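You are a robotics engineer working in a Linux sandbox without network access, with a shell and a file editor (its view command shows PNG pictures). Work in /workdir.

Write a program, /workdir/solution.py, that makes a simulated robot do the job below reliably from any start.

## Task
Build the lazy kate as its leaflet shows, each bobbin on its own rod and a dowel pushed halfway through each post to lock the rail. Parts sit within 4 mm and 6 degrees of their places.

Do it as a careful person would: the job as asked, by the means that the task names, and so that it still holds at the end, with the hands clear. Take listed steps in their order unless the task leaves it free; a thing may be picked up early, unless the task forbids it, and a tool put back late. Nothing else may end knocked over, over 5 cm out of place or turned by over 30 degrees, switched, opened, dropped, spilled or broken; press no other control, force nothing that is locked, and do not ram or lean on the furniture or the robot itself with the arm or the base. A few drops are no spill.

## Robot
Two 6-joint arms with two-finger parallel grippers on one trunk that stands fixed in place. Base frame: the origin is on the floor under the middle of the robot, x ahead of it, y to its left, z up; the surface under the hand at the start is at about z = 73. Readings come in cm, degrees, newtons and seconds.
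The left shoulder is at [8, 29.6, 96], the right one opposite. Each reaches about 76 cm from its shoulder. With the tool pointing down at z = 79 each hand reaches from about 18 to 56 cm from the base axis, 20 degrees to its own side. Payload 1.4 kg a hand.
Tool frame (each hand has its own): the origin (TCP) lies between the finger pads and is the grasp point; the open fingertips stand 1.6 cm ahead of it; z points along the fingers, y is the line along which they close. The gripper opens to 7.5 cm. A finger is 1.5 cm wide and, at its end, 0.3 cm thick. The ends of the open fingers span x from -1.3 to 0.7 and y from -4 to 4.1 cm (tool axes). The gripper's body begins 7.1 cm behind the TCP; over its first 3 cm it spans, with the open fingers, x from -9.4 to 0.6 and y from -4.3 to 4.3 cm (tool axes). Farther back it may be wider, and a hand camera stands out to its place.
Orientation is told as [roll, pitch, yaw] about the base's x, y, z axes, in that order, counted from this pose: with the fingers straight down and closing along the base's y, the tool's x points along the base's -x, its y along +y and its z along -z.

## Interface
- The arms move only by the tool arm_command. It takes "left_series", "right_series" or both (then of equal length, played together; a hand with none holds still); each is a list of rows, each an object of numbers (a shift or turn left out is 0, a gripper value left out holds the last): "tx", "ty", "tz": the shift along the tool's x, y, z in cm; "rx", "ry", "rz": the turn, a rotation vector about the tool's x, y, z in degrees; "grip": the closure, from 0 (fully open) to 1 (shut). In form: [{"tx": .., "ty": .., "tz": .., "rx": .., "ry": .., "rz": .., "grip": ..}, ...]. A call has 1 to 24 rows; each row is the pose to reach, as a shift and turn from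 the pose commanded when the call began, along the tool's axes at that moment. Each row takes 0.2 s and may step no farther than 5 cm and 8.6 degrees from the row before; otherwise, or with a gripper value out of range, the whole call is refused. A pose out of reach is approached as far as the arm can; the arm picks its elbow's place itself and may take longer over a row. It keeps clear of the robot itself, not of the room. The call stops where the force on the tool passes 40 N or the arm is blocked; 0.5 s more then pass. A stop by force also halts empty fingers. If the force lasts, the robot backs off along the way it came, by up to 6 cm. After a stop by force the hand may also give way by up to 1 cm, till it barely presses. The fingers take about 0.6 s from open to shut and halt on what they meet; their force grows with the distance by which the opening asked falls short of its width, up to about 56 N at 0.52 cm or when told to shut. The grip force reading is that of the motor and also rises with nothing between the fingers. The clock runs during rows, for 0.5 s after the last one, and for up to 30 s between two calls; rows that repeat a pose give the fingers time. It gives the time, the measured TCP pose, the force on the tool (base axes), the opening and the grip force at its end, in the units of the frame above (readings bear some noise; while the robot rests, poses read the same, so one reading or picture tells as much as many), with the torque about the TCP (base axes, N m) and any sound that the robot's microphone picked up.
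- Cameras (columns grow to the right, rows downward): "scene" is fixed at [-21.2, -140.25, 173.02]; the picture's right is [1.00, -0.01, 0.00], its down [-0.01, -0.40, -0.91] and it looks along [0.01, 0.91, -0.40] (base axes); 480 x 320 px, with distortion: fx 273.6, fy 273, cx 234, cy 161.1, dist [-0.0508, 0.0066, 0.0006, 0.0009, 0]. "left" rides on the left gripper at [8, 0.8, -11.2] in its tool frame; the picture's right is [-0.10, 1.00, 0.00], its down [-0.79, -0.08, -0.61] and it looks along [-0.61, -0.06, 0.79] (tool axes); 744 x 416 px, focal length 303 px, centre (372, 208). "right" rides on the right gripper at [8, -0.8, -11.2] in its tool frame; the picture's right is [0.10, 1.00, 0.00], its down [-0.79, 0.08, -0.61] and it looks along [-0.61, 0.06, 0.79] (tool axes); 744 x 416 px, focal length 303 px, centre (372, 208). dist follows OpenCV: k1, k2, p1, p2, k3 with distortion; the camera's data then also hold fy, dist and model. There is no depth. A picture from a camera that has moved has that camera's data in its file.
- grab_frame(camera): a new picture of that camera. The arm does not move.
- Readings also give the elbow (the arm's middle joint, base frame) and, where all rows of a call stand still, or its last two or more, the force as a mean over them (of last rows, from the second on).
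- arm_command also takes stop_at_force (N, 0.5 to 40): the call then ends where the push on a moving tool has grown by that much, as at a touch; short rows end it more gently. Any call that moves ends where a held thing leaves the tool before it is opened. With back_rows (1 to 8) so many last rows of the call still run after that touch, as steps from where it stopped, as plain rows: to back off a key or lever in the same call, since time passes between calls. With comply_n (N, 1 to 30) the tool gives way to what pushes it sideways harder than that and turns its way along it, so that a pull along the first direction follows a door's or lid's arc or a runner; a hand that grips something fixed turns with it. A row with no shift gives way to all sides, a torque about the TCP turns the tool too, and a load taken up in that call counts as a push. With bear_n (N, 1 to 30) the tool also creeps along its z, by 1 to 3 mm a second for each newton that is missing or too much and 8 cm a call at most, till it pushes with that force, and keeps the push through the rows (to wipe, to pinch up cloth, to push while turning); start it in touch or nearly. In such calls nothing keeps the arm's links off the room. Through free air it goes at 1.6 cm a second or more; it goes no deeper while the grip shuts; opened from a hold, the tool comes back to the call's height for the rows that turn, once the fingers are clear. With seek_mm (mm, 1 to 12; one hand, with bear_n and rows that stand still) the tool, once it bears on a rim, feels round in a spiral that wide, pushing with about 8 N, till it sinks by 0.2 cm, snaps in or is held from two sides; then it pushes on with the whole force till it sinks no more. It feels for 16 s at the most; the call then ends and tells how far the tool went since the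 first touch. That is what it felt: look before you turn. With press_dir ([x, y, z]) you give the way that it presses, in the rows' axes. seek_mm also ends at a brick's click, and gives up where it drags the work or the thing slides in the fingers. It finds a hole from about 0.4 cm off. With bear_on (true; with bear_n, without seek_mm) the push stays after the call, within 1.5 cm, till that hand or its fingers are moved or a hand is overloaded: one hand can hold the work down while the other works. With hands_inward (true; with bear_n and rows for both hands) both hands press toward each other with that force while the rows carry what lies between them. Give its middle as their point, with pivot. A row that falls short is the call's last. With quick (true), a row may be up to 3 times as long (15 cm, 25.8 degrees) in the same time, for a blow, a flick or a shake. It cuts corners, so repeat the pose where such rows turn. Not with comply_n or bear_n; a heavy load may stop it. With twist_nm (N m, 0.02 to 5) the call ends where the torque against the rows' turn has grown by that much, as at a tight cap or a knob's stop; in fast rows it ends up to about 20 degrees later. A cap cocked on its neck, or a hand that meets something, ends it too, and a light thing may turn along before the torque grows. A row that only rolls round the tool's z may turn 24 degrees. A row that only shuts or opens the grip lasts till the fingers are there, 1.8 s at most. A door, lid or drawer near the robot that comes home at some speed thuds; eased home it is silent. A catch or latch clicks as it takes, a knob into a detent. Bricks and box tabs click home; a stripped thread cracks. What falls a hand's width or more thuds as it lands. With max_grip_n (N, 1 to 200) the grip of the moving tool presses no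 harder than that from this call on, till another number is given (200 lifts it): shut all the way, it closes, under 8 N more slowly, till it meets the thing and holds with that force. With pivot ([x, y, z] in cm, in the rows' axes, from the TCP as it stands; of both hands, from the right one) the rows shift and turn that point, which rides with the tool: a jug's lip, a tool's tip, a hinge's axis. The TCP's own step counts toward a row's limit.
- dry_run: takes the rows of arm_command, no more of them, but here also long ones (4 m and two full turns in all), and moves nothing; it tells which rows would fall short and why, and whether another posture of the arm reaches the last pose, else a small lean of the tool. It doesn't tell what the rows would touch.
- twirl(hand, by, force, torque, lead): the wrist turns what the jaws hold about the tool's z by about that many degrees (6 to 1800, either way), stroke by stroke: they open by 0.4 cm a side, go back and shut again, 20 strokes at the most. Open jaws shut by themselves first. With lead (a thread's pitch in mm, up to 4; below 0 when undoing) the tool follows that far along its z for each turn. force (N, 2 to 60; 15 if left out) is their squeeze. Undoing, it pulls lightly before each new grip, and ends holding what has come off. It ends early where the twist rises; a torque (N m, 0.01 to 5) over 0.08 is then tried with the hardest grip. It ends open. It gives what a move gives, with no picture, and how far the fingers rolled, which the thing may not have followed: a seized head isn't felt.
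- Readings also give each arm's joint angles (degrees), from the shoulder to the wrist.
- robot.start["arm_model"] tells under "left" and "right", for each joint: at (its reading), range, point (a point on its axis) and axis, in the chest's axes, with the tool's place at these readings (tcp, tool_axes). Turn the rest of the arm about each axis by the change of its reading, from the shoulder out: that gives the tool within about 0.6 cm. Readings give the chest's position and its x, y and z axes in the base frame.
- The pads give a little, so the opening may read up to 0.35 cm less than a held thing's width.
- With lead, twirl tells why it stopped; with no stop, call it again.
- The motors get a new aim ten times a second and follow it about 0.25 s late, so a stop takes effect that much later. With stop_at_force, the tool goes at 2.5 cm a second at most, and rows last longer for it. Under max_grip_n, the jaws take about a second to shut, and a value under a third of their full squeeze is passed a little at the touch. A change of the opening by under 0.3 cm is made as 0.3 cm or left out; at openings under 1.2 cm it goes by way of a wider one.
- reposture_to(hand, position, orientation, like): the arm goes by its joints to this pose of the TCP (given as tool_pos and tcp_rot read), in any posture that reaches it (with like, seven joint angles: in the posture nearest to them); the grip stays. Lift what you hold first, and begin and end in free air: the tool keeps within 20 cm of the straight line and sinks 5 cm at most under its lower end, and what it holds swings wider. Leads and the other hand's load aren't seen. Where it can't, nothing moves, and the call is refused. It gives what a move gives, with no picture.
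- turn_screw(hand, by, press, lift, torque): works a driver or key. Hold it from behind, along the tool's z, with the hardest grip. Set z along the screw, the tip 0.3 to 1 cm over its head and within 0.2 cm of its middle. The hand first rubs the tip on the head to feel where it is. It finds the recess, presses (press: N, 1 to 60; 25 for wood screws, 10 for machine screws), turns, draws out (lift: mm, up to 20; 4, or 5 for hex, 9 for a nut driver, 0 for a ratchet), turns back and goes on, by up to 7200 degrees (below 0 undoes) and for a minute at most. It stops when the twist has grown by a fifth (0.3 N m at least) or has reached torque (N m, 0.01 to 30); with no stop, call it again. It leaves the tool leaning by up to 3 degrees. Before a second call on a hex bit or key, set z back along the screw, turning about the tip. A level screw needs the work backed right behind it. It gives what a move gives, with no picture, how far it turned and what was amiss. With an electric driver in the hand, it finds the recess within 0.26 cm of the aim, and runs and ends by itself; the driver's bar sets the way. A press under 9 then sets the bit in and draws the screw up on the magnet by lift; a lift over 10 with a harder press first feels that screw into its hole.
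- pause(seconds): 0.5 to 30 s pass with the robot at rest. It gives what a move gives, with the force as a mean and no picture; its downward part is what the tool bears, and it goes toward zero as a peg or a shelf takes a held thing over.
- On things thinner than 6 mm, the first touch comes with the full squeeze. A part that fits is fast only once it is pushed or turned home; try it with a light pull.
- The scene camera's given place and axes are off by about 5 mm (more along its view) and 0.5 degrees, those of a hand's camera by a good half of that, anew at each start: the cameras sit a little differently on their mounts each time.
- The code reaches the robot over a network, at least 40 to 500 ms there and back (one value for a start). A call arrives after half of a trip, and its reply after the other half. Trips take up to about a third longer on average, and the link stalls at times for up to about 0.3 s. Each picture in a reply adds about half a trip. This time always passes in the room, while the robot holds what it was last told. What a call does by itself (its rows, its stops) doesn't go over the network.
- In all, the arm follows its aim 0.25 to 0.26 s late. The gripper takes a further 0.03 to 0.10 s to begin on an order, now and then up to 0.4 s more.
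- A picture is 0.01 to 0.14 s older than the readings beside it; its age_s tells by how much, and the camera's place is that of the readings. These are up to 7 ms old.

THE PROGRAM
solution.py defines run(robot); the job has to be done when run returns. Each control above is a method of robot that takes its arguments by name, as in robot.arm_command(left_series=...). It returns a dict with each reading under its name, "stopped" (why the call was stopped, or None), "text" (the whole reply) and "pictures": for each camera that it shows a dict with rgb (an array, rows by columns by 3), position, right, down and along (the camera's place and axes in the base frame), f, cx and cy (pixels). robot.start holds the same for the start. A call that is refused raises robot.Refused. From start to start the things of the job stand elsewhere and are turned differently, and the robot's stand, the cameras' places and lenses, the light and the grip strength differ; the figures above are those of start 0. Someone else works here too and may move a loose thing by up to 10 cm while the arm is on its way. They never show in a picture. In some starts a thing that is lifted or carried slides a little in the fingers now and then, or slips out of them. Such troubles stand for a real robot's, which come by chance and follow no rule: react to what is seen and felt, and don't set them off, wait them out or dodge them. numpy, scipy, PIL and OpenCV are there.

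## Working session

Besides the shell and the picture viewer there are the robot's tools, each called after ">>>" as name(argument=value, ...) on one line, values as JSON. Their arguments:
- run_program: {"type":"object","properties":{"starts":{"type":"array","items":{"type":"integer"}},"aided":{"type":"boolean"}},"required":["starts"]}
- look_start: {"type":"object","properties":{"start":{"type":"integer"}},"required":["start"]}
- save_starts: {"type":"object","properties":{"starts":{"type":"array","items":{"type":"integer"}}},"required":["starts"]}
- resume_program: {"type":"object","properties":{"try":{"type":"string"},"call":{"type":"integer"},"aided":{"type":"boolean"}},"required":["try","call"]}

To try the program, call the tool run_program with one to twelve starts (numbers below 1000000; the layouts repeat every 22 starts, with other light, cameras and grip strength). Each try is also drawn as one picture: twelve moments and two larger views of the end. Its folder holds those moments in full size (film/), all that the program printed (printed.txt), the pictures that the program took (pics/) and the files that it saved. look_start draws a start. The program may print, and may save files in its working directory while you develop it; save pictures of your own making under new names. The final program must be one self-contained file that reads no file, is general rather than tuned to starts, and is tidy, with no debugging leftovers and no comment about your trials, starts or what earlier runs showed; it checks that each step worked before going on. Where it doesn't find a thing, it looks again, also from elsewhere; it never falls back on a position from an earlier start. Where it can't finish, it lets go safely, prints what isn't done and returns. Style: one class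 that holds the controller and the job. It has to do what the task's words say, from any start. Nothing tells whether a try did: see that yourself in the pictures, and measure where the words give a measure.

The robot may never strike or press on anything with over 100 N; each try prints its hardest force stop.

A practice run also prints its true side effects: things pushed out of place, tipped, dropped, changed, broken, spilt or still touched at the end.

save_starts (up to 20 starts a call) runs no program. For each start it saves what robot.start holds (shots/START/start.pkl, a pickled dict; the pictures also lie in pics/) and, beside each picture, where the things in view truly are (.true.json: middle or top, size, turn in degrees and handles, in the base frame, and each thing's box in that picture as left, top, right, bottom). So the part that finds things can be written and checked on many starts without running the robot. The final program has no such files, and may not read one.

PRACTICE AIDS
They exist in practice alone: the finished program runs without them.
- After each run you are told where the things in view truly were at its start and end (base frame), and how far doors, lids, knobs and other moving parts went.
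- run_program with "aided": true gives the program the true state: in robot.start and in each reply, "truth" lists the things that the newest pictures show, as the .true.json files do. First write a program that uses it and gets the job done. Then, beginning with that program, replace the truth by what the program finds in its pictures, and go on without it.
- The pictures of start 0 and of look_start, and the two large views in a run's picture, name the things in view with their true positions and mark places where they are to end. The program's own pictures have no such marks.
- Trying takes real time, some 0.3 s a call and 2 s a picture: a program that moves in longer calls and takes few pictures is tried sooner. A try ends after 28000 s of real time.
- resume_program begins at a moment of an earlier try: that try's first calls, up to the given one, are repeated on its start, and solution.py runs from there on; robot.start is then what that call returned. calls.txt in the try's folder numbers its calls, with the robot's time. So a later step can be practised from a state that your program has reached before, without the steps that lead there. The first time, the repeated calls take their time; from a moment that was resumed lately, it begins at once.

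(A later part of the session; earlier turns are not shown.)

```bash
cd /workdir && cat src/e_parts.py src/f_ctrl.py
```

```text
# ---------------------------------------------------------------- the loose parts

def corners_of(solid):
    """Points whose hull is a solid."""
    angles = np.radians(np.arange(0, 360, 22.5))
    ring = np.column_stack([np.cos(angles), np.sin(angles)]) if solid.kind == 'cylinder' else [(1, 1), (1, -1), (-1, -1), (-1, 1)]
    return carry(solid.frame, np.array([(x, y, z) for x, y in ring for z in (-1, 1)]) * solid.half)


def grips_at(spots, depths, tilts, sides):
    """Grips as (tool pose in the part's frame, width, merit).

    spots: (y, z, merit); depths: (how far the spot lies ahead of the TCP, merit);
    tilts of the tool from the part's z: (degrees, merit); sides: (heading, width).
    """
    return [(pose((0, y, z), tool_axes(tilt, heading)) @ pose((0, 0, -ahead)), width, bonus + firmness + liking)
            for y, z, bonus in spots for ahead, firmness in depths for tilt, liking in tilts for heading, width in sides]


def traits(solids, grips, ups, depth, turns=24, flips=False, force=200, lift=3.0, drops=(0.0,), lean=1.0):
    """What sets one kind of part apart.

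    ups: which of its axes may point up when it lies loose; depth: how far it slides from its host's mouth to its seat;
    turns, flips: it looks the same after so many turns about its z, and end for end; force: the grip it is held with;
    lift: what clears its stand; drops: how far short of its seat the hand may let go; lean: its play when seated.
    """
    size = np.ptp(np.vstack([corners_of(solid) for solid in solids]), axis=0)
    length = size[2]
    twins = [pose(axes=turn((0, 0, 360 * k / turns))) for k in range(turns)]
    twins += [twin @ pose((0, 0, length), FLIP) for twin in twins if flips]
    grips = [grip for grip in grips if clearance(place_balls(grip[0], HAND_BALLS), [body('', solids)]) > 0.4]
    poses, widths, merits = map(np.array, zip(*grips))
    return dict(solids=solids, colour=max(solids, key=lambda solid: solid.half.prod()).colour, length=length,
                span=size.max(), middle=length / 2 * Z, twins=np.array(twins), round=turns > 2, ups=ups, depth=depth, force=force,
                lift=lift, drops=drops, lean=lean, grips=SimpleNamespace(poses=poses, widths=widths, merits=merits))


UPRIGHT = [(30, 0), (40, 0), (50, 0), (60, -0.3), (70, -0.8), (80, -1.5)]
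KINDS = {
    'post': traits(POST, grips_at([(0, 9, 0), (0, 10.5, 0), (0, 12, -0.3)], [(0, 0), (0.8, -1)], UPRIGHT,
                                  [(0, 2.8), (90, 2.4)]), [X, Y], 1.8, turns=2),
    'rod': traits(ROD, grips_at([(0, 7, 0.3), (0, 8.5, 0), (0, 10, -0.3)], [(0, 0), (1.4, -2)], UPRIGHT, [(0, 0.8)]),
                  [X], 1.9, flips=True, lift=4.2, lean=2.0),
    'washer': traits(WASHER, grips_at([(0, 0.25, 0)], [(1.0, 0), (1.5, -1.5)],
                                      [(0, -1), (15, 0), (25, 0), (35, 0), (45, 0), (55, -1)], [(0, 4.1)]),
                     [Z], 13.1, flips=True, force=20, drops=(3, 4, 5, 6, 7, 8.5)),
    'rail': traits(RAIL, grips_at([(y, 0.6, -abs(y) / 4) for y in (-7, -3.5, 0, 3.5, 7)], [(1.0, 0), (1.3, -0.5)],
                                  [(tilt, 0) for tilt in (0, 15, 30, 45)], [(90, 3.0)]),
                   [Z, *unit(np.array([Z + 0.27 * X, Z - 0.27 * X]))], 3.4, turns=2, flips=True),
    'dowel': traits(DOWEL, grips_at([(0, 3.6, 0), (0, 5.6, 0)], [(0.9, 0), (1.4, -1.5)],
                                    [(-tilt, 0) for tilt in (45, 55, 65, 75, 90)], [(0, 0.7)]),
                    [X], 3.9, flips=True, drops=(0.0, 2.0)),
    'guide': traits(GUIDE, grips_at([(0, 4.5, 0), (0, 5.5, 0)], [(0, 0), (1.2, -1.5)], [(15, 0)] + UPRIGHT,
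                                    [(0, 1.8), (90, 1.4)]), [X, Y], 1.5, turns=2),
    'peg': traits(PEG, grips_at([(0, 3.7, 0)], [(0.3, 0), (0.9, -1)], [(0, 0), (15, 0)] + UPRIGHT + [(100, -2), (120, -2),
                                                                                                  (150, -2)], [(0, 2.2)]),
                  [Z, X, -Z], 1.6),
    **{f'{colour} bobbin': traits(bobbin_shape(colour),
                                  grips_at([(0, 9.75, 0)], [(0, 0), (0.9, -1.5)], [(tilt, 0) for tilt in range(25, 86, 10)],
                                           [(0, 5.5)])
                                  + grips_at([(0, 5, -2)], [(0, 0)], [(tilt, 0) for tilt in (90, 105, 120, 135)], [(0, 4.8)]),
                                  [Z, X], 12.6, flips=True, force=40, drops=(0.1, 0.5, 1.0, 2.0))
       for colour in ('red', 'yellow', 'blue')},
}
IN_STAND = spread_of((0.15, 0.15, 0.03), (0.7, 0.7, 2))
IN_FENCE = spread_of((0.1, 0.1, 0.01), (0.05, 0.05, 0.4))
LYING = spread_of((1, 1, 0.2), (2, 2, 10))
SHIFTED = spread_of((0.5, 0.5, 0.1), (1, 1, 3))


def make_part(name, stand, seat, hosts, loose=False):
    """A part with the pose that it should start in, the one that it must end in, and what it is joined to there.

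    frame and doubt tell where it was last seen; rest and spread where it can be, given what it rests on.
    A loose part has no sure place and has to be found first. failures lists the grips that did not work.
    """
    return SimpleNamespace(name=name, frame=stand, rest=stand, spread=IN_STAND, doubt=IN_STAND, seat=seat, hosts=hosts,
                           loose=loose, found=not loose, seated=False, failures=[], **KINDS[name])


def list_steps(base):
    """The leaflet's steps, each as its parts in the order in which they are easiest to reach."""
    def row(y, z):
        return pose((ROW_X, y, z))

    rod_places = (-ROD_Y, 0, ROD_Y)
    posts = [make_part('post', pose((*stand, 0.2)), row(y, 0.6), [base]) for stand, y in zip(POST_STANDS, (-POST_Y, POST_Y))]
    rods = [make_part('rod', pose((*stand, 0)), row(y, 0.5), [base]) for stand, y in zip(ROD_STANDS, rod_places)]
    washers = [make_part('washer', pose((*stand, 0.8)), row(y, BASE_TOP), [rod])
               for stand, y, rod in zip(WASHER_STANDS, rod_places, rods)]
    bobbins = [make_part(f'{colour} bobbin', pose((5, -30, 0)), row(rod_places[k], 2.9), [rods[k]], loose=True)
               for colour, k in (('yellow', 1), ('blue', 0), ('red', 2))]
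    rail = make_part('rail', pose((*RAIL_STAND, 0.8)), row(0, 13.6), posts, loose=True)
    dowels = [make_part('dowel', pose((x + 3.2, y, 1.53), turn((0, -90, 0))),
                        post.seat @ pose((3.2, 0, CROSS_HOLE), turn((0, -90, 0))), [post])
              for (x, y), post in zip(DOWEL_STANDS, posts)]
    peg = make_part('peg', pose((*PEG_STAND, 0)), pose((*PEG_HOLE, 0.8)), [base], loose=True)
    guide = make_part('guide', pose((*GUIDE_STAND, 0.2)), pose((*GUIDE_HOLE, 0.9)), [base])
    return [posts, rods, washers, bobbins, [rail], dowels, [peg, guide]]


def meeting_points(part, height):
    """Where a part's foot, that far short of its seat, meets each of its hosts if they stand as drawn."""
    places = np.array([host.seat[:3, 3] for host in part.hosts])
    return carry(part.seat, height * Z) + places - places.mean(0)


def mouth_doubt(part):
    """How unsure it is where a part's hosts stand, across its way in."""
    doubts = []
    for host, mouth in zip(part.hosts, meeting_points(part, part.depth)):
        lever = mouth - carry(host.frame, host.middle)
        slopes = part.seat[:3, :2].T @ np.hstack([np.eye(3), np.radians(cross(np.eye(3), lever)).T])
        doubts.append(np.sqrt(np.linalg.eigvalsh(slopes @ host.doubt @ slopes.T).max()))
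    return max(doubts)


def aim_for(part, height):
    """The pose of a part that far short of its seat, shifted and turned along with its hosts."""
    drawn = meeting_points(part, height)
    actual = np.array([carry(host.frame @ inverse(host.seat), point) for host, point in zip(part.hosts, drawn)])
    skew = np.degrees(cross(unit(drawn[-1] - drawn[0]), unit(actual[-1] - actual[0])))
    return pose(actual.mean(0), turn(skew * Z) @ part.seat[:3, :3])


def misfit(part):
    """How far a part is short of its seat, how far beside its way there, and by what angle it is askew."""
    height = carry(inverse(aim_for(part, 0)) @ part.frame, part.middle)[2] - part.middle[2]
    aim = aim_for(part, np.clip(height, 0, part.depth))
    offset = carry(inverse(aim) @ part.frame, part.middle) - part.middle
    relative = (inverse(aim) @ part.frame @ part.twins)[:, :3, :3]
    cosine = relative[:, 2, 2] if part.round else (np.trace(relative, axis1=1, axis2=2) - 1) / 2
    return SimpleNamespace(height=np.clip(height, 0, part.depth) + offset[2], aside=np.hypot(*offset[:2]),
                           angle=np.degrees(np.arccos(np.clip(cosine.max(), -1, 1))))


def is_entered(part):
    off = misfit(part)
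    return -3 < off.height < part.depth - 0.45 and off.aside < 1.2 and off.angle < 15


def is_home(part):
    off = misfit(part)
    return abs(off.height) < 0.27 and off.aside < 0.3 + 0.03 * part.length and off.angle < 5.5


def settle(part):
    """From now on a part is taken to rest on its seat, with the lean that its fit allows."""
    twins = part.seat @ part.twins
    part.rest = twins[np.argmax(np.trace((inverse(part.frame) @ twins)[:, :3, :3], axis1=1, axis2=2))]
    lever = carry(part.rest, part.middle) - carry(part.seat, Z)
    part.spread = wobble(lever, (0.06, 0.06, 0.01), (part.lean, part.lean, 1.0))
    part.frame, part.seated = shifted(part.frame, (0, 0, carry(part.rest - part.frame, part.middle)[2])), True


def pinched(tool, frame, grip):
    """The pose of a part, meant to be held by a grip, once the closing fingers have centred it."""
    hold = inverse(tool) @ frame
    off = twist_between(inverse(grip), hold, np.zeros(3))
    return tool @ twisted(inverse(grip), off * (1, 0, 1, 0, 1, 0), np.zeros(3))


def verdict(part, fit):
    """Whether a fit shows a part to be there; None where too little of it is in view. Steel mirrors what is near it."""
    if fit.count < 16:
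        return None
    return bool(fit.share > (0.35 if part.colour == 'steel' else 0.52))


def extremes(part):
    """Points at a part's middle and near its ends."""
    solid = max(part.solids, key=lambda solid: solid.half.prod())
    reach = np.array([0, solid.half[1], part.length / 2]) - 0.2
    return carry(part.frame, part.middle + np.array([(0, 0, 0), (0, 1, 1), (0, -1, 1), (0, 1, -1), (0, -1, -1)]) * reach)


def shows(view, points, scene):
    """Which points a view shows from near enough, with nothing before them."""
    eye = view.frame[:3, 3]
    (pixels, depth), distance = project(view, points), np.linalg.norm(points - eye, axis=1)
    return in_sight(view, pixels, 6) & (depth > 0) & (distance < 52) & (cast(scene, eye, unit(points - eye))[0] > distance - 1)


def resting_poses(part, up, step):
    """The poses of a part that lies with one of its axes up on a level surface at z = 0, its middle over the origin."""
    corners = np.vstack([corners_of(solid) for solid in part.solids]) - part.middle
    axes = Rotation.align_vectors([Z], [up])[0].as_matrix()
    span = 1 if part.round and abs(up[2]) == 1 else 180 if up[2] or part.twins[-1, 2, 2] < 0 else 360
    return [pose((0, 0, -(corners @ up).min()), turn((0, 0, yaw)) @ axes) @ pose(-part.middle) for yaw in range(0, span, step)]


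def level_under(place, bodies):
    """The height of the surface under a place."""
    return 30 - cast(bodies, np.array([place[0], place[1], 30.0]), -Z[None])[0][0]


def colour_gains(view, scene, colour):
    """For every second pixel, from -1 to 1: does it look more like a colour than like what the scene has there?"""
    tones, hidden = view.tone[::2, ::2], view.hidden[::2, ::2]
    pixels = 2 * np.indices(hidden.shape)[::-1].reshape(2, -1).T
    expected = cast(scene, view.frame[:3, 3], rays_of(view, pixels))[1].reshape(tones.shape)
    on_mat, on_paper, in_room = (np.all(expected == TONES[name], -1) for name in ('mat', 'paper', 'room'))
    usable = ~hidden & ~on_paper & ~in_room
    if usable.sum() < 500:
        return np.zeros(hidden.shape, np.float32)
    tones = tones - np.median((tones - expected)[usable & on_mat if (usable & on_mat).sum() > 500 else usable], 0)
    unlike_scene, unlike_room, unlike_colour = (np.linalg.norm((tones - other) * (0.8, 1, 1), axis=-1)
                                                for other in (expected, TONES['room'], TONES[colour]))
    gains = np.clip((np.minimum(np.minimum(unlike_scene, unlike_room), 0.65) - unlike_colour) / 0.2, -1, 1)
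    border = cv2.morphologyEx(expected, cv2.MORPH_GRADIENT, np.ones((3, 3))).max(-1) > 0
    return np.where(usable & ~border, gains, 0).astype(np.float32)


def match_silhouette(view, part, frame, gains, reach):
    """Slides a part's silhouette over the gains. Gives the best sum and the pixel where its middle then lies."""
    eye = carry(inverse(frame), view.frame[:3, 3])
    solids = sorted((solid for solid in part.solids if solid.colour != 'hole'),
                    key=lambda solid: -np.linalg.norm(solid.frame[:3, 3] - eye))
    hulls = [np.clip(project(view, carry(frame, corners_of(solid)))[0] / 2, -150, 500) for solid in solids]
    low, high = np.floor(np.vstack(hulls).min(0)).astype(int), np.ceil(np.vstack(hulls).max(0)).astype(int)
    mask = np.zeros((high - low + 1)[::-1], np.float32)
    for solid, hull in zip(solids, hulls):
        cv2.fillConvexPoly(mask, cv2.convexHull(((hull - low) * 8).astype(np.int32)), float(solid.colour == part.colour),
                           shift=3)
    window = cv2.warpAffine(gains, np.column_stack([np.eye(2), reach - low]), tuple((high - low + 1 + 2 * reach).tolist()))
    sums = cv2.matchTemplate(window, mask, cv2.TM_CCORR)
    sums *= 1 - 0.05 * (((np.indices(sums.shape) - reach) / reach) ** 2).sum(0)
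    _, best, _, shift = cv2.minMaxLoc(sums)
    return best, project(view, carry(frame, part.middle))[0] + 2 * (np.array(shift) - reach)


def guess_poses(view, part, scene, ground):
    """Resting poses of a part that would explain the patches of its colour in a view, the likeliest first."""
    gains, eye = colour_gains(view, scene, part.colour), view.frame[:3, 3]

    def laid(resting, pixel):
        ray, middle, level = rays_of(view, pixel), carry(resting, part.middle), 0.0
        for _ in range(2):
            place = eye + ray * (level + middle[2] - eye[2]) / min(ray[2], -0.15)
            level = np.clip(level_under(place, ground), -0.9, BASE_TOP)
        return shifted(resting, (place[0], place[1], level))

    _, _, boxes, centres = cv2.connectedComponentsWithStats((gains > 0.3).astype(np.uint8))
    guesses = []
    for box, centre in sorted(zip(boxes[1:], 2 * centres[1:]), key=lambda blob: -blob[0][4])[:6]:
        slope = -rays_of(view, centre)[2]
        size = part.span * view.focal * slope / eye[2] / 2
        if box[4] < 12 or slope < 0.3 or not 0.1 * size < box[2:4].max() < 3 * size:
            continue
        for up in part.ups:
            rated = [(*match_silhouette(view, part, laid(resting, centre), gains, 6 + int(size / 2)), resting)
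                     for resting in resting_poses(part, up, 10)]
            for _, pixel, resting in sorted(rated, key=lambda entry: -entry[0])[:2]:
                score, pixel = match_silhouette(view, part, laid(resting, pixel), gains, 5)
                guesses.append((score, laid(resting, pixel)))
    return [frame for score, frame in sorted(guesses, key=lambda guess: -guess[0]) if score > 8]


class LazyKate:
    """The controller and the job. A step that does not work raises RuntimeError and is tried again."""

    def __init__(self, robot):
        self.robot = robot
        self.random = np.random.default_rng(0)
        self.left, self.right = self.arms = [make_arm(robot.start, side) for side in ('left', 'right')]
        for arm in self.arms:
            arm.foot = pose(-np.array(KIT_GUESS))
            locate(arm)
        self.board, self.table, self.leaflet = body('board', BOARD), body('table', TABLE), body('leaflet', LEAFLET)
        self.base = SimpleNamespace(name='base', solids=BASE, colour='pine', middle=1.2 * Z, frame=np.eye(4), rest=np.eye(4),
                                    seat=np.eye(4), spread=IN_FENCE, doubt=IN_FENCE)
        self.steps = list_steps(self.base)
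        self.parts = [part for step in self.steps for part in step]
        self.unknown = [body('unknown things', [block('room', (0, 0, 8), (70, 150, 18))])]

    @property
    def scene(self):
        return [self.board, self.base, self.table, self.leaflet] + [part for part in self.parts if part.found]

    @property
    def missing(self):
        return [part for part in self.parts if not part.found]

    def other(self, arm):
        return self.right if arm is self.left else self.left

    # ------------------------------------------------------------ moving

    def command(self, arm, rows, **options):
        """Sends rows to one arm and takes in the readings. Gives the reason of a stop, if any."""
        try:
            reply = self.robot.arm_command(**{arm.side + '_series': rows}, **options)
        except self.robot.Refused as refusal:
            raise RuntimeError(f'a move was refused: {refusal}') from refusal
        for each in self.arms:
            each.gap = reply[each.side + '_finger_gap']
            follow(each, read_pose(reply, each.side))
        self.trace(arm, rows, options, reply)
        for each in self.arms:
            if each.part and not grips_width(each, each.width):
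                part, each.part = each.part, None
                part.found = False
                raise RuntimeError(f'the {part.name} slipped from the {each.side} hand')
        return reply['stopped']

    def play(self, arm, postures, rest=1, **options):
        """Runs through true postures, one a row, or more rows where a step is too long for one."""
        aims = [arm.read]
        for joints in postures:
            start, end = aims[-1], reading_for(arm, joints)
            twist = twist_between(start, end, start[:3, 3])
            count = int(max(np.linalg.norm(twist[:3]) / 4.5, np.linalg.norm(twist[3:]) / 8)) + 1
            aims += [twisted(start, twist * (k + 1) / count, start[:3, 3]) for k in range(count)]
        aims += aims[-1:] * rest
        for first in range(0, len(aims) - 1, 24):
            steps = [inverse(aims[first]) @ aim for aim in aims[first + 1:first + 25]]
            rows = [dict(zip(('tx', 'ty', 'tz', 'rx', 'ry', 'rz'), np.r_[step[:3, 3], turn_of(step)].tolist()))
                    for step in steps]
            stopped = self.command(arm, rows, **options)
            if stopped:
                return stopped
        return None

    def slide(self, arm, tool, step=0.6, stir=0.0, **options):
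        """Moves the tool in a straight line, or circling round that line by stir."""
        start = arm.tool
        twist = twist_between(start, tool, start[:3, 3])
        count = max(int(np.ceil(max(np.linalg.norm(twist[:3]), np.linalg.norm(twist[3:]) / 2.5) / step)), 22 if stir else 1)
        shifts = stirring(count, stir, unit(twist[:3]))
        tools = [shifted(twisted(start, twist * (k + 1) / count, start[:3, 3]), shifts[k]) for k in range(count)]
        return self.play(arm, joints_for(arm, np.array(tools)), **options)

    def approach(self, arm, tool, way, beyond=0.0, stir=0.0, **options):
        """Backs off and comes up to a pose along a way: the joints' friction then leaves the same error each time."""
        marks = [-1.0, -1.5, -1.4, -1.1, -0.85, -0.6, -0.4, -0.2, 0.0]
        shifts = [way * mark for mark in marks]
        if stir:
            shifts += [way * 0.2, *(np.linspace(0.4, beyond - 0.15, 30)[:, None] * way + stirring(30, stir, way)), way * beyond]
        else:
            shifts += [way * mark for mark in np.linspace(0, beyond, int(beyond / 0.2) + 1)[1:]]
        return self.play(arm, joints_for(arm, np.array([shifted(tool, shift) for shift in shifts])), rest=0, **options)

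    def bear(self, arm, way, force, **options):
        """Pushes along a way with a force."""
        return self.command(arm, [{}] * 6, bear_n=force, press_dir=(way @ arm.tool[:3, :3]).tolist(), **options)

    def set_gap(self, arm, gap, force=200):
        if abs(gap - arm.gap) > 0.2:
            self.command(arm, [{'grip': float(np.clip(1 - gap / FULL_GAP, 0, 1))}], max_grip_n=force)

    def room_for(self, arm, joints, gap, skip=(), load=None):
        """For each posture, the clearance of an arm, and of a load, from the things."""
        things = without(self.scene, [*skip, arm.part]) + self.unknown + [body('trunk', TRUNK, arm.foot)]
        return clearance(arm_balls(arm, joints, gap, load), things)

    def find_route(self, arm, goal, floor):
        """Postures on a free way to a goal that keeps over a floor, by a lazily checked road map. None if there is none."""
        load, ends, others = load_balls(arm), np.array([arm.joints, goal]), own_balls(self.other(arm))

        def measure(joints):
            balls = arm_balls(arm, joints, arm.gap, load)
            room = np.minimum(self.room_for(arm, joints, arm.gap, load=load), ball_clearance(balls, others) - 2.5)
            return room, lowest(balls), tool_at(arm, joints)[:, :3, 3]

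        end_room, end_height, end_places = measure(ends)

        def free(joints):
            room, height, places = measure(joints)
            away = places[:, None] - end_places
            need = (end_room - 0.3 + 0.2 * np.linalg.norm(away, axis=-1)).min(1)
            climb = (end_height - 4 + 0.8 * np.linalg.norm(away[..., :2], axis=-1)).min(1)
            return (room > np.minimum(need, 2.5)) & (height > np.minimum(climb, floor))

        nodes, known = ends, {}
        lifts = np.array([(0, -a, -b, a + b - c, 0, 0) for a, b, c in ((8, 0, 0), (18, 0, 8), (30, -8, 15))])
        raised = (ends[:, None] + lifts).reshape(-1, 6)
        backed = [tool @ pose((0, 0, -back)) for tool in tool_at(arm, ends) for back in (4, 8)]
        risen = [shifted(tool, rise * Z) for tool in tool_at(arm, ends) for rise in (4, 8, 13)]
        seeds = np.vstack([raised, (raised[:3] + raised[3:]) / 2, joints_for(arm, np.array(backed + risen))])
        for spread in (0, 8, 16, 30):
            extra = np.repeat(seeds, 4, 0) + self.random.normal(0, spread, (4 * len(seeds), 6)) if spread else seeds
            extra = extra[joint_room(arm.linkage, extra) > 4]
            nodes = np.vstack([nodes, extra[free(extra)]]) if len(extra) else nodes
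            costs = np.linalg.norm((nodes[:, None] - nodes) * JOINT_LEVERS, axis=-1) + 5
            for (a, b), good in known.items():
                costs[a, b] = costs[b, a] = costs[a, b] if good else np.inf
            for _ in range(80):
                lengths, before = dijkstra(costs, indices=1, return_predecessors=True)
                if not np.isfinite(lengths[0]):
                    break
                path = [0]
                while path[-1] != 1:
                    path.append(before[path[-1]])
                for a, b in zip(path, path[1:]):
                    if (a, b) not in known:
                        known[a, b] = free(np.linspace(nodes[a], nodes[b], int(costs[a, b] / 1.2))).all()
                    if not known[a, b]:
                        costs[a, b] = costs[b, a] = np.inf
                        break
                else:
                    return nodes[path]
        return None

    def travel(self, arm, tool):
        """Takes the tool to a pose by a free way: over the loose things if it can, and slowly where it is tight."""
        goal = joints_for(arm, tool)
        if np.abs(goal - arm.joints).max() < 0.2:
            return
        route = self.find_route(arm, goal, LOOSE_HEIGHT)
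        if route is None:
            if not self.other(arm).part and tool is not arm.home:
                self.park(self.other(arm))
            route = self.find_route(arm, goal, -np.inf)
        if route is None:
            raise RuntimeError(f'there is no free way for the {arm.side} arm')
        postures = []
        for start, end in zip(route, route[1:]):
            fine = np.linspace(start, end, int(np.linalg.norm((end - start) * JOINT_LEVERS) / 0.5) + 2)
            tools = tool_at(arm, fine)
            room = self.room_for(arm, fine[::4], arm.gap, load=load_balls(arm)).repeat(4)[:len(fine) - 1]
            shifts = np.linalg.norm(np.diff(tools[:, :3, 3], axis=0), axis=1)
            turns = np.degrees(np.linalg.norm(np.diff(tools[:, :3, :3], axis=0), axis=(1, 2)) / np.sqrt(2))
            rows = np.r_[0, np.cumsum(np.maximum(shifts, turns / 1.8) / np.clip(0.8 + 0.55 * room, 1.0, 3.6))]
            marks = np.linspace(0, rows[-1], int(rows[-1]) + 2)[1:]
            postures += [start + (end - start) * share for share in np.interp(marks, rows, np.linspace(0, 1, len(rows)))]
        stopped = self.play(arm, postures, rest=2)
        if stopped or np.linalg.norm(arm.tool[:3, 3] - tool[:3, 3]) > 2.5:
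            raise RuntimeError(f'the {arm.side} arm did not arrive: {stopped}')

    def park(self, arm):
        side = 1 if arm is self.left else -1
        arm.home = arm.foot @ pose((28, 34 * side, 102), tool_axes(15, -10 * side))
        if np.linalg.norm(arm.tool[:3, 3] - arm.home[:3, 3]) > 2:
            self.travel(arm, arm.home)

    def make_way(self, arm, tools, gap):
        """Parks the other arm if it stands near some poses of this one."""
        balls = arm_balls(arm, joints_for(arm, np.array(tools)), gap, load_balls(arm))
        if ball_clearance(balls, own_balls(self.other(arm))).min() < 5:
            self.park(self.other(arm))
```

```bash
cd /workdir && cat src/g_see.py src/h_grasp.py
```

```text
    # ------------------------------------------------------------ looking

    def snap(self, arm):
        """A picture from a hand's camera, with the fingers and the other arm masked."""
        view = make_view(self.robot.grab_frame(camera=arm.side)['pictures'][arm.side])
        follow(arm, view.frame @ inverse(arm.read_camera))
        view.arm, view.frame = arm, arm.tool @ arm.camera
        hide_fingers(view, arm.tool, arm.gap)
        other = self.other(arm)
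        hide_balls(view, arm_balls(other, other.joints, other.gap))
        return view

    def look(self, arm):
        """Takes a picture and corrects the arm's errors by the base and the stands in it."""
        view = self.snap(arm)
        self.anchor(arm, view)
        return view

    def anchor(self, arm, view):
        guess = view.frame = arm.tool @ arm.camera
        slopes = error_slopes(arm, guess[:3, 3])
        prior = 3 * slopes @ arm.spread @ slopes.T + spread_of(0.1, 0.3)
        search = np.clip(8 * np.sqrt(prior[3:, 3:].trace()), 8, 45)
        fit = fit_camera(view, [self.board, self.base], self.scene, prior, search)
        anchored = fit.share > 0.6 and fit.share * fit.count > 30
        twist = twist_between(guess, view.frame, guess[:3, 3])
        self.note('anchor', arm.side, round(fit.share, 2), fit.count, twist)
        if anchored:
            absorb(arm, slopes, twist, prior, fit.spread)
        else:
            view.frame = guess
        return anchored

    def vantage(self, arm, points, distances, merit=None, skip=(), blockers=None, avoid=None):
        """A free tool pose from which the camera shows some points well, and if it can the base too. None if there is none.

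        merit rates the lines of sight; things in skip are seen through; blockers are balls that hide the points,
        and avoid those that the arm keeps away from; both are the other arm if left out.
        """
        points = np.atleast_2d(points).astype(float)
        target = points.mean(0)
        axes = np.array([tool_axes(tilt, heading) for tilt in (-10, 5, 20, 35, 50, 65) for heading in range(-120, 121, 15)])
        spots = np.array([carry(arm.camera, unit(np.array([side, -0.3, 1])) * distance)
                          for side in (-0.45, 0, 0.45) for distance in distances])
        tools = np.tile(np.eye(4), (len(axes) * len(spots), 1, 1))
        tools[:, :3, :3] = axes.repeat(len(spots), 0)
        tools[:, :3, 3] = target - (spots @ axes.transpose(0, 2, 1)).reshape(-1, 3)
        tools = np.concatenate([arm.tool[None], tools])
        joints = joints_for(arm, tools)
        slack = joint_room(arm.linkage, joints)
        tools, joints, slack = tools[slack > 6], joints[slack > 6], slack[slack > 6]
        cameras = tools @ arm.camera
        eyes = cameras[:, :3, 3]

        def framed(places):
            local = (places - eyes[:, None]) @ cameras[:, :3, :3]
            across, down = np.abs(local[..., 0]) / local[..., 2], local[..., 1] / local[..., 2]
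            between = across < (arm.gap / 2 - 0.9) / 14
            return (local[..., 2] > 0) & (across < 1.1) & (down > -0.63) & ((down < -0.17) | between & (down < 0.25))

        seen = framed(points)
        blockers = own_balls(self.other(arm)) if blockers is None else blockers
        avoid = blockers if avoid is None else avoid
        for k, point in enumerate(points):
            rays, lengths = unit(eyes - point), np.linalg.norm(eyes - point, axis=1)
            along = np.clip(rays @ (blockers[:, :3] - point).T, 0, lengths[:, None])
            beside = np.linalg.norm(blockers[:, :3] - point, axis=1) ** 2 + along * (along - 2 * rays @ (blockers[:, :3] - point).T)
            seen[:, k] &= np.all(beside > (blockers[:, 3] + 0.3) ** 2, axis=1)
            seen[:, k] &= cast(without(self.scene, skip), point, rays)[0] > lengths
        corners = np.array([(x, y, BASE_TOP) for x in (-5.6, 5.6) for y in (-15.5, -5, 5, 15.5)])
        score = (10 * seen.mean(1) + 3 * np.sqrt(framed(corners).mean(1)) + np.minimum(slack, 15) / 15
                 - np.linalg.norm(eyes - target, axis=1) / 8 - np.linalg.norm((joints - arm.joints) * JOINT_LEVERS, axis=1) / 60)
        if merit:
            score += merit(unit(target - eyes))
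        for batch in np.array_split(np.argsort(-score), len(score) // 40 + 1):
            balls = arm_balls(arm, joints[batch], arm.gap)
            good = (self.room_for(arm, joints[batch], arm.gap) > 2.5) & (ball_clearance(balls, avoid) > 5.5)
            good &= seen[batch].any(1) & (lowest(balls) > LOOSE_HEIGHT + 1)
            if good.any():
                return tools[batch[np.argmax(good)]]
        return None

    def view_of(self, points, distances, shun=(), skip=()):
        """A view of some points by the nearer free hand that can show them, along none of some lines of sight."""
        def novelty(rays):
            return -sum(3 * np.exp(-(np.linalg.norm(rays - ray, axis=1) / 0.3) ** 2) for ray in shun) - 2 * rays[:, 2]

        target = np.mean(points, 0)
        arms = sorted(self.arms, key=lambda arm: np.linalg.norm(carry(arm.foot, arm.linkage.foot) - target))
        for arm in arms[::-1] if len(shun) > 1 and self.random.random() < 0.25 else arms:
            tool = None if arm.part else self.vantage(arm, points, distances, novelty, skip)
            if tool is not None:
                self.travel(arm, tool)
                return self.look(arm)
        return None

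    def find_kit(self):
        """Finds where each camera sits on its hand and where the kit lies."""
        for arm in self.arms:
            self.set_gap(arm, FULL_GAP)
        for arm, side in zip(self.arms, (1, -1)):
            self.travel(arm, pose((-17, 24 * side, 27), tool_axes(5, -25 * side)))
        for arm, side in zip(self.arms, (1, -1)):
            for x, y, z, tilt, heading in ((-17, 24, 27, 5, -25), (-20, 20, 31, 12, -10), (-14, 28, 30, 0, -45)):
                self.travel(arm, pose((x, y * side, z), tool_axes(tilt, heading * side)))
                if self.find_base(arm):
                    break
            else:
                raise RuntimeError(f'the {arm.side} camera did not find the base')
        self.unknown = []

    def find_base(self, arm):
        view = self.snap(arm)
        mount = fit_mount([view, make_view(self.robot.start['pictures'][arm.side])], [arm.gap] * 2, arm.read_camera)
        arm.camera = arm.camera if mount is None else mount
        self.note('mount', arm.side, mount is not None, twist_between(arm.read_camera, arm.camera, arm.camera[:3, 3]))
        guess = view.frame = arm.tool @ arm.camera
        hide_fingers(view, arm.tool, arm.gap)
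        best = (0.5, None)
        for shift in sorted(((x, y, 0) for x in range(-12, 13, 4) for y in range(-24, 25, 4)), key=np.linalg.norm):
            view.frame = shifted(guess, shift)
            fit = fit_camera(view, [self.board, self.base], self.scene, spread_of(3, 3), 25)
            best = max(best, (fit.share * (fit.count > 150), view.frame), key=lambda pair: pair[0])
            if best[0] > 0.68:
                break
        self.note('kit', best[0], shift)
        if best[1] is None:
            return False
        shift = BASE_TOP * Z - carry(guess @ inverse(best[1]), BASE_TOP * Z)
        for each in self.arms if arm is self.left else [arm]:
            each.foot = shifted(each.foot, shift * (1, 1, 0))
            locate(each)
        return self.anchor(arm, view)

    def fit_resting(self, part, views, frame, rest, spread):
        slopes = error_slopes(views[0].arm, carry(frame, part.middle))
        prior = spread + 0.3 * slopes @ views[0].arm.spread @ slopes.T + spread_of(0.005, 0.02)
        return fit_body(views, part, self.scene, frame, rest, prior)

    def sight(self, part, views, spread=None):
        """Corrects the pose of a part that no hand holds. Tells whether it is there, or None if the views can't tell.

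        With a spread, it is first looked for that far around.
        """
        frame = None if spread is None else scan_body(views, part, self.scene, carry(part.frame, part.middle), spread)
        fit = self.fit_resting(part, views, part.frame if frame is None else frame, part.rest,
                               part.spread if spread is None else part.spread + 0.25 * spread)
        there = verdict(part, fit)
        self.note('sight', part.name, there, round(fit.share, 2), fit.count, twist_between(part.rest, fit.frame, carry(part.rest, part.middle)), 'scan' if frame is not None else '')
        if there:
            part.frame, part.doubt = fit.frame, fit.spread
        return there

    def sight_held(self, arm, view):
        """Corrects the pose of the part in a hand by that hand's own view or by the other's."""
        part = arm.part
        guess, centre = part.frame, carry(part.frame, part.middle)
        slopes = error_slopes(arm, centre, float(view.arm is not arm), 1.0)
        prior = 2 * slopes @ arm.spread @ slopes.T + spread_of(0.03, 0.1)
        fit = fit_body([view], part, self.scene, guess, guess, prior)
        there = verdict(part, fit)
        self.note('held', 'own' if view.arm is arm else 'witness', part.name, there, round(fit.share, 2), fit.count, twist_between(guess, fit.frame, centre))
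        if there:
            absorb(arm, slopes, twist_between(guess, fit.frame, centre), prior, fit.spread)
        return there

    def track_held(self, arm, views, jolt=1.0):
        """Finds how the part lies in the fingers now. jolt tells how much it may have slid since it was last seen."""
        part, to_kit = arm.part, np.kron(np.eye(2), arm.tool[:3, :3])
        arm.spread[HOLD, HOLD] += jolt ** 2 * hold_spread(0.12, 1.5)

        def support(frame):
            slopes = error_slopes(arm, carry(frame, part.middle), 0.0, 1.0)
            fit = fit_body(views, part, self.scene, frame, frame, slopes @ arm.spread @ slopes.T + spread_of(0.06, 0.3))
            return fit.count * (fit.share - 0.3), fit

        best, fit = support(part.frame)
        for shift, angle in ((0.6, 6), (1.0, 20), (2.0, 12), (0.6, 40)):
            frame = scan_body(views, part, self.scene, arm.tool[:3, 3], to_kit @ hold_spread(shift, angle) @ to_kit.T)
            score, trial = (0.0, None) if frame is None else support(frame)
            if score > max(best, 0) * 1.25 + 6 and verdict(part, trial):
                self.note('SLID', twist_between(arm.hold, inverse(arm.tool) @ trial.frame, np.zeros(3)), round(best), round(score))
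                best, fit = score, trial
                set_hold(arm, fit.frame, 0.3, 3)
            if verdict(part, fit) and fit.share > (0.45 if part.colour == 'steel' else 0.7):
                break
        return True in [self.sight_held(arm, view) for view in views]

    def detect(self, part, view):
        """Looks for a missing part anywhere in a view, and takes the best fit if it is good."""
        if is_entered(part) and self.sight_seated(part, [view]):
            return
        best = 0.0
        for guess in guess_poses(view, part, self.scene, [self.board, self.base, self.table])[:7]:
            fit = self.fit_resting(part, [view], guess, guess, LYING)
            twist = twist_between(guess, fit.frame, carry(guess, part.middle))
            score = fit.count * (fit.share - 0.55) - 1.5 * np.linalg.norm(twist[3:5])
            self.note('detect', part.name, round(fit.share, 2), fit.count, round(score, 1), carry(fit.frame, part.middle), twist[3:])
            if verdict(part, fit) and score > best:
                best, part.frame, part.spread, part.found, part.loose = score, fit.frame, LYING, True, True
                part.rest = twisted(guess, twist * (1, 1, 0, 0, 0, 1), carry(guess, part.middle))

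    def search(self):
        """Looks over the table, from ever new places, until each missing part is found and has been seen whole."""
        spots = np.array([(x, y, 1.5) for x in range(-18, 23, 4) for y in range(-60, 47, 4)])
        spots[:, 2] += BASE_TOP * np.all(np.abs(spots[:, :2]) < BASE[0].half[:2] + 1, axis=1)
        looks, eyes = np.zeros(len(spots)), []
        while self.missing:
            if len(eyes) > 24:
                raise RuntimeError(f'the {self.missing[0].name} was not found')
            last = carry(self.missing[0].frame, self.missing[0].middle)
            cost = np.linalg.norm((spots - last)[:, :2], axis=1) + 35 * looks
            first = spots[np.argmin(cost)]
            near = (np.linalg.norm(spots - first, axis=1) < 16) & (cost < cost.min() + 20)
            view = self.view_of(spots[near], (30, 37, 44), [unit(first - eye) for eye in eyes[-5:]])
            looks += 0.4 * near
            eyes.append(first + 30 * Z if view is None else view.frame[:3, 3])
            if view is None:
                continue
            looks += 0.8 * shows(view, spots, self.scene)
            candidates = self.missing
            for part in candidates:
                self.detect(part, view)
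            for part in candidates:
                if part.found and not shows(view, extremes(part), without(self.scene, [part])).all():
                    closer = self.view_of(extremes(part), (24, 30, 37), skip=[part])
                    if closer is not None:
                        part.found = False
                        self.detect(part, closer)

    # ------------------------------------------------------------ gripping

    def rate_grips(self, arm, part, grips, frame, path, play, margin=0.2):
        """Scores of grips, by the part's twins, with the part at a pose and shifted along a path."""
        tools = (frame @ part.twins @ grips.poses[:, None]).reshape(-1, 4, 4)
        gaps = np.minimum(grips.widths + play, FULL_GAP).repeat(len(part.twins))
        stations = [tools, tools @ pose((0, 0, -2.5)), tools @ pose((0, 0, -5))] + [pose(shift) @ tools for shift in path]
        alive, score = np.arange(len(tools)), np.zeros(len(tools))
        slack = np.full(len(tools), 25.0)
        for station in stations:
            joints = joints_for(arm, station[alive])
            slack[alive] = np.minimum(slack[alive], joint_room(arm.linkage, joints))
            score[alive] -= np.abs(joints[:, 4]) / 60 / len(stations)
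            alive = alive[slack[alive] > 2 + 15 * margin]
        for station in stations:
            if len(alive):
                joints = joints_for(arm, station[alive])
                room = self.room_for(arm, joints, gaps[alive], [part])
                score[alive] += np.minimum(room, 1.5) * 2 / len(stations)
                alive = alive[room > margin]
        if len(alive):
            shut = grips.widths.repeat(len(part.twins))[alive]
            alive = alive[self.room_for(arm, joints_for(arm, tools[alive]), shut, [part]) > margin / 2]
        result = np.full(len(tools), -np.inf)
        result[alive] = (score + slack / 12)[alive]
        return result.reshape(len(grips.poses), -1)

    def choices(self, part):
        """For each arm the grips that it may use on a part: only the present one while the part is held."""
        for arm in self.arms:
            if arm.part is part:
                return [(arm, SimpleNamespace(poses=inverse(arm.hold)[None], widths=np.array([arm.width]), merits=np.zeros(1)))]
        return [(arm, part.grips) for arm in self.arms]

    def rate_start(self, arm, part, grips):
        if arm.part is part:
            return np.where(np.arange(len(part.twins)) == 0, 0.0, -np.inf)[None]
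        path = [] if is_entered(part) else [part.lift * Z]
        scores = self.rate_grips(arm, part, grips, part.frame, path, TAKING_PLAY) + grips.merits[:, None]
        tools = part.frame @ part.twins @ grips.poses[:, None]
        for failed in part.failures:
            scores -= 0.8 * np.exp(-(np.linalg.norm((tools - failed) * (3, 3, 3, 1), axis=(2, 3)) / 2) ** 2)
        return scores

    def rate_seat(self, arm, part, grips):
        """Scores of grips, by drops and twins, for sliding a part onto its seat."""
        way, top = part.seat[:3, 2], misfit(part).height if is_entered(part) else part.depth + 2
        return np.array([self.rate_grips(arm, part, grips, aim_for(part, drop), [way * (top - drop) * share for share in (0.3, 1)],
                                         LEAVING_PLAY, 0.0 if arm.part else 0.2) - 0.4 * drop for drop in part.drops])

    def plan_direct(self, part):
        """The best way to bring a part to its seat in one grip, or None."""
        plans = []
        for arm, grips in self.choices(part):
            starts, seats = self.rate_start(arm, part, grips), self.rate_seat(arm, part, grips)
            if is_entered(part):
                alike = [np.argmax(np.trace((inverse(part.frame @ twin) @ part.seat @ part.twins)[:, :3, :3], axis1=1, axis2=2))
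                         for twin in part.twins]
                nearer = np.array(part.drops) < max(misfit(part).height - 1.0, part.drops[0] + 0.01)
                total = starts + seats[:, :, alike] + np.where(nearer | bool(arm.part), 0, -np.inf)[:, None, None]
                drop, kind, first = np.unravel_index(np.argmax(total), total.shape)
                last = alike[first]
            else:
                total = starts.max(1)[:, None] + seats
                drop, kind, last = np.unravel_index(np.argmax(total), total.shape)
                first = np.argmax(starts[kind])
            plans.append(SimpleNamespace(score=total.max(), arm=arm, grip=part.twins[first] @ grips.poses[kind],
                                         width=grips.widths[kind], twin=part.twins[last] @ inverse(part.twins[first]),
                                         drop=part.drops[drop], stop=None))
        best = max(plans, key=lambda plan: plan.score)
        return best if np.isfinite(best.score) else None

    def free_stops(self, part):
        """Poses in which a part could be set down on the mat, clear of everything."""
        balls, things = shape_balls(part.solids), without(self.scene, [part])
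        raised = [body('', BOARD[1:])] + without(things, [self.board, self.table])
        level = [frame for up in part.ups if np.abs(up).max() == 1 for frame in resting_poses(part, up, 30)]
        stops = np.array([shifted(frame, (x, y, 0)) for x in (-15, -9, 0, 10, 16) for y in range(-36, 37, 6) for frame in level])
        return stops[clearance(place_balls(stops, balls), raised) > 2.5]

    def plan_detour(self, part, aimless=False):
        """The best way to set a part down so that it can be taken anew; aimless, to set it down anywhere."""
        stops = self.free_stops(part)
        stops = stops[self.random.permutation(len(stops))[:40]]
        starts = [(arm, grips, self.rate_start(arm, part, grips)) for arm, grips in self.choices(part)]
        seats = [self.rate_seat(arm, part, part.grips).max((0, 2)) + part.grips.merits for arm in self.arms]
        plans = []
        for stop in stops:
            scores = {arm.side: self.rate_grips(arm, part, part.grips, stop, [3 * Z], TAKING_PLAY) for arm in self.arms}
            onward = max((scores[arm.side].max(1) + seat).max() for arm, seat in zip(self.arms, seats))
            onward = 0.0 if aimless else max(onward, -30.0)
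            for arm, grips, start in starts:
                placing = self.rate_grips(arm, part, grips, stop, [3 * Z], LEAVING_PLAY, 0.0) if arm.part else scores[arm.side]
                total = start.max(1)[:, None] + placing
                kind, last = np.unravel_index(np.argmax(total), total.shape)
                first = np.argmax(start[kind])
                steady = -3 * (part.round and abs(stop[2, 2]) < 0.5)
                plans.append(SimpleNamespace(score=total.max() + onward + steady, arm=arm, width=grips.widths[kind],
                                             grip=part.twins[first] @ grips.poses[kind],
                                             stop=stop @ part.twins[last] @ inverse(part.twins[first])))
        best = max(plans, key=lambda plan: plan.score, default=None)
        if best is None or not np.isfinite(best.score):
            raise RuntimeError(f'no hand can get at the {part.name}')
        return best

    def still_there(self, part, view):
        """Checks a part, and the loose ones around it, against a view. Tells whether all are about where they were."""
        before = part.frame
        around = [other for other in self.parts if other.found and other.loose and other is not part]
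        for thing in [part] + around:
            if self.sight(thing, [view], SHIFTED) is False:
                thing.found = False
        change = twist_between(before, part.frame, carry(before, part.middle))
        return not self.missing and np.linalg.norm(change[:3]) < 1.0

    def take(self, part, plan):
        """Grips a part, and lifts it unless it is on its way in. Tells whether that worked."""
        arm, gap, entered = plan.arm, min(plan.width + TAKING_PLAY, FULL_GAP), is_entered(part)

        def short_by(distance):
            return part.frame @ plan.grip @ pose((0, 0, -distance))

        self.make_way(arm, [short_by(6), short_by(0), shifted(short_by(0), 5 * Z)], gap)
        self.set_gap(arm, min(gap, arm.gap))
        self.travel(arm, short_by(5.5))
        self.set_gap(arm, gap)
        if not self.still_there(part, self.look(arm)):
            return False
        self.slide(arm, short_by(2.5), 1.0)
        if self.still_there(part, self.look(arm)):
            self.slide(arm, short_by(0), stop_at_force=15)
            miss = carry(inverse(arm.tool), short_by(0)[:3, 3])
            self.note('miss', miss)
            if 0.25 < np.hypot(miss[0], miss[2]) < 1:
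                self.slide(arm, short_by(0), stop_at_force=15)
            self.set_gap(arm, 0, part.force)
            if grips_width(arm, plan.width):
                arm.part, arm.width = part, plan.width
                set_hold(arm, pinched(arm.tool, part.frame, plan.grip), 0.15, 2.0)
                if not entered:
                    self.slide(arm, shifted(arm.tool, part.lift * Z))
                self.track_held(arm, [self.look(arm)])
                return True
            self.note('GRIP FAILED', arm.gap, plan.width)
            part.failures.append(arm.tool)
            self.set_gap(arm, gap)
        self.slide(arm, arm.tool @ pose((0, 0, -4)), 0.8)
        return False

    def let_go(self, arm):
        arm.part = None
        self.set_gap(arm, arm.gap + LEAVING_PLAY)
        self.slide(arm, arm.tool @ pose((0, 0, -5)), 0.8)

    def set_down(self, part, plan):
        """Lays the held part on the mat."""
        arm = plan.arm
        self.make_way(arm, [plan.stop @ inverse(arm.hold)], arm.gap)
        self.travel(arm, shifted(plan.stop, 3 * Z) @ inverse(arm.hold))
        self.track_held(arm, [self.look(arm)])
        self.slide(arm, shifted(plan.stop, -0.1 * Z) @ inverse(arm.hold), 0.3, stop_at_force=8)
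        self.let_go(arm)
        part.frame = part.rest = shifted(plan.stop, (part.frame - plan.stop)[:3, 3] * (1, 1, 0))
        part.spread, part.loose = LYING, True
        self.still_there(part, self.look(arm))

    def fetch(self, part):
        """Gets a part into a hand in a grip that can seat it. Gives the plan for that."""
        for _ in range(10):
            self.search()
            plan = self.plan_direct(part) or self.plan_detour(part)
            self.note('PLAN', part.name, plan.arm.side, round(plan.score, 1), 'grip', plan.grip[:3, 3], 'toolz', (part.frame @ plan.grip)[:3, 2], 'drop', getattr(plan, 'drop', None), 'stop', None if plan.stop is None else plan.stop[:3, 2:].T)
            if plan.arm.part is not part:
                if not self.take(part, plan) or plan.stop is None:
                    continue
            if plan.stop is None:
                return plan
            self.set_down(part, plan)
        raise RuntimeError(f'the {part.name} could not be picked up')
```

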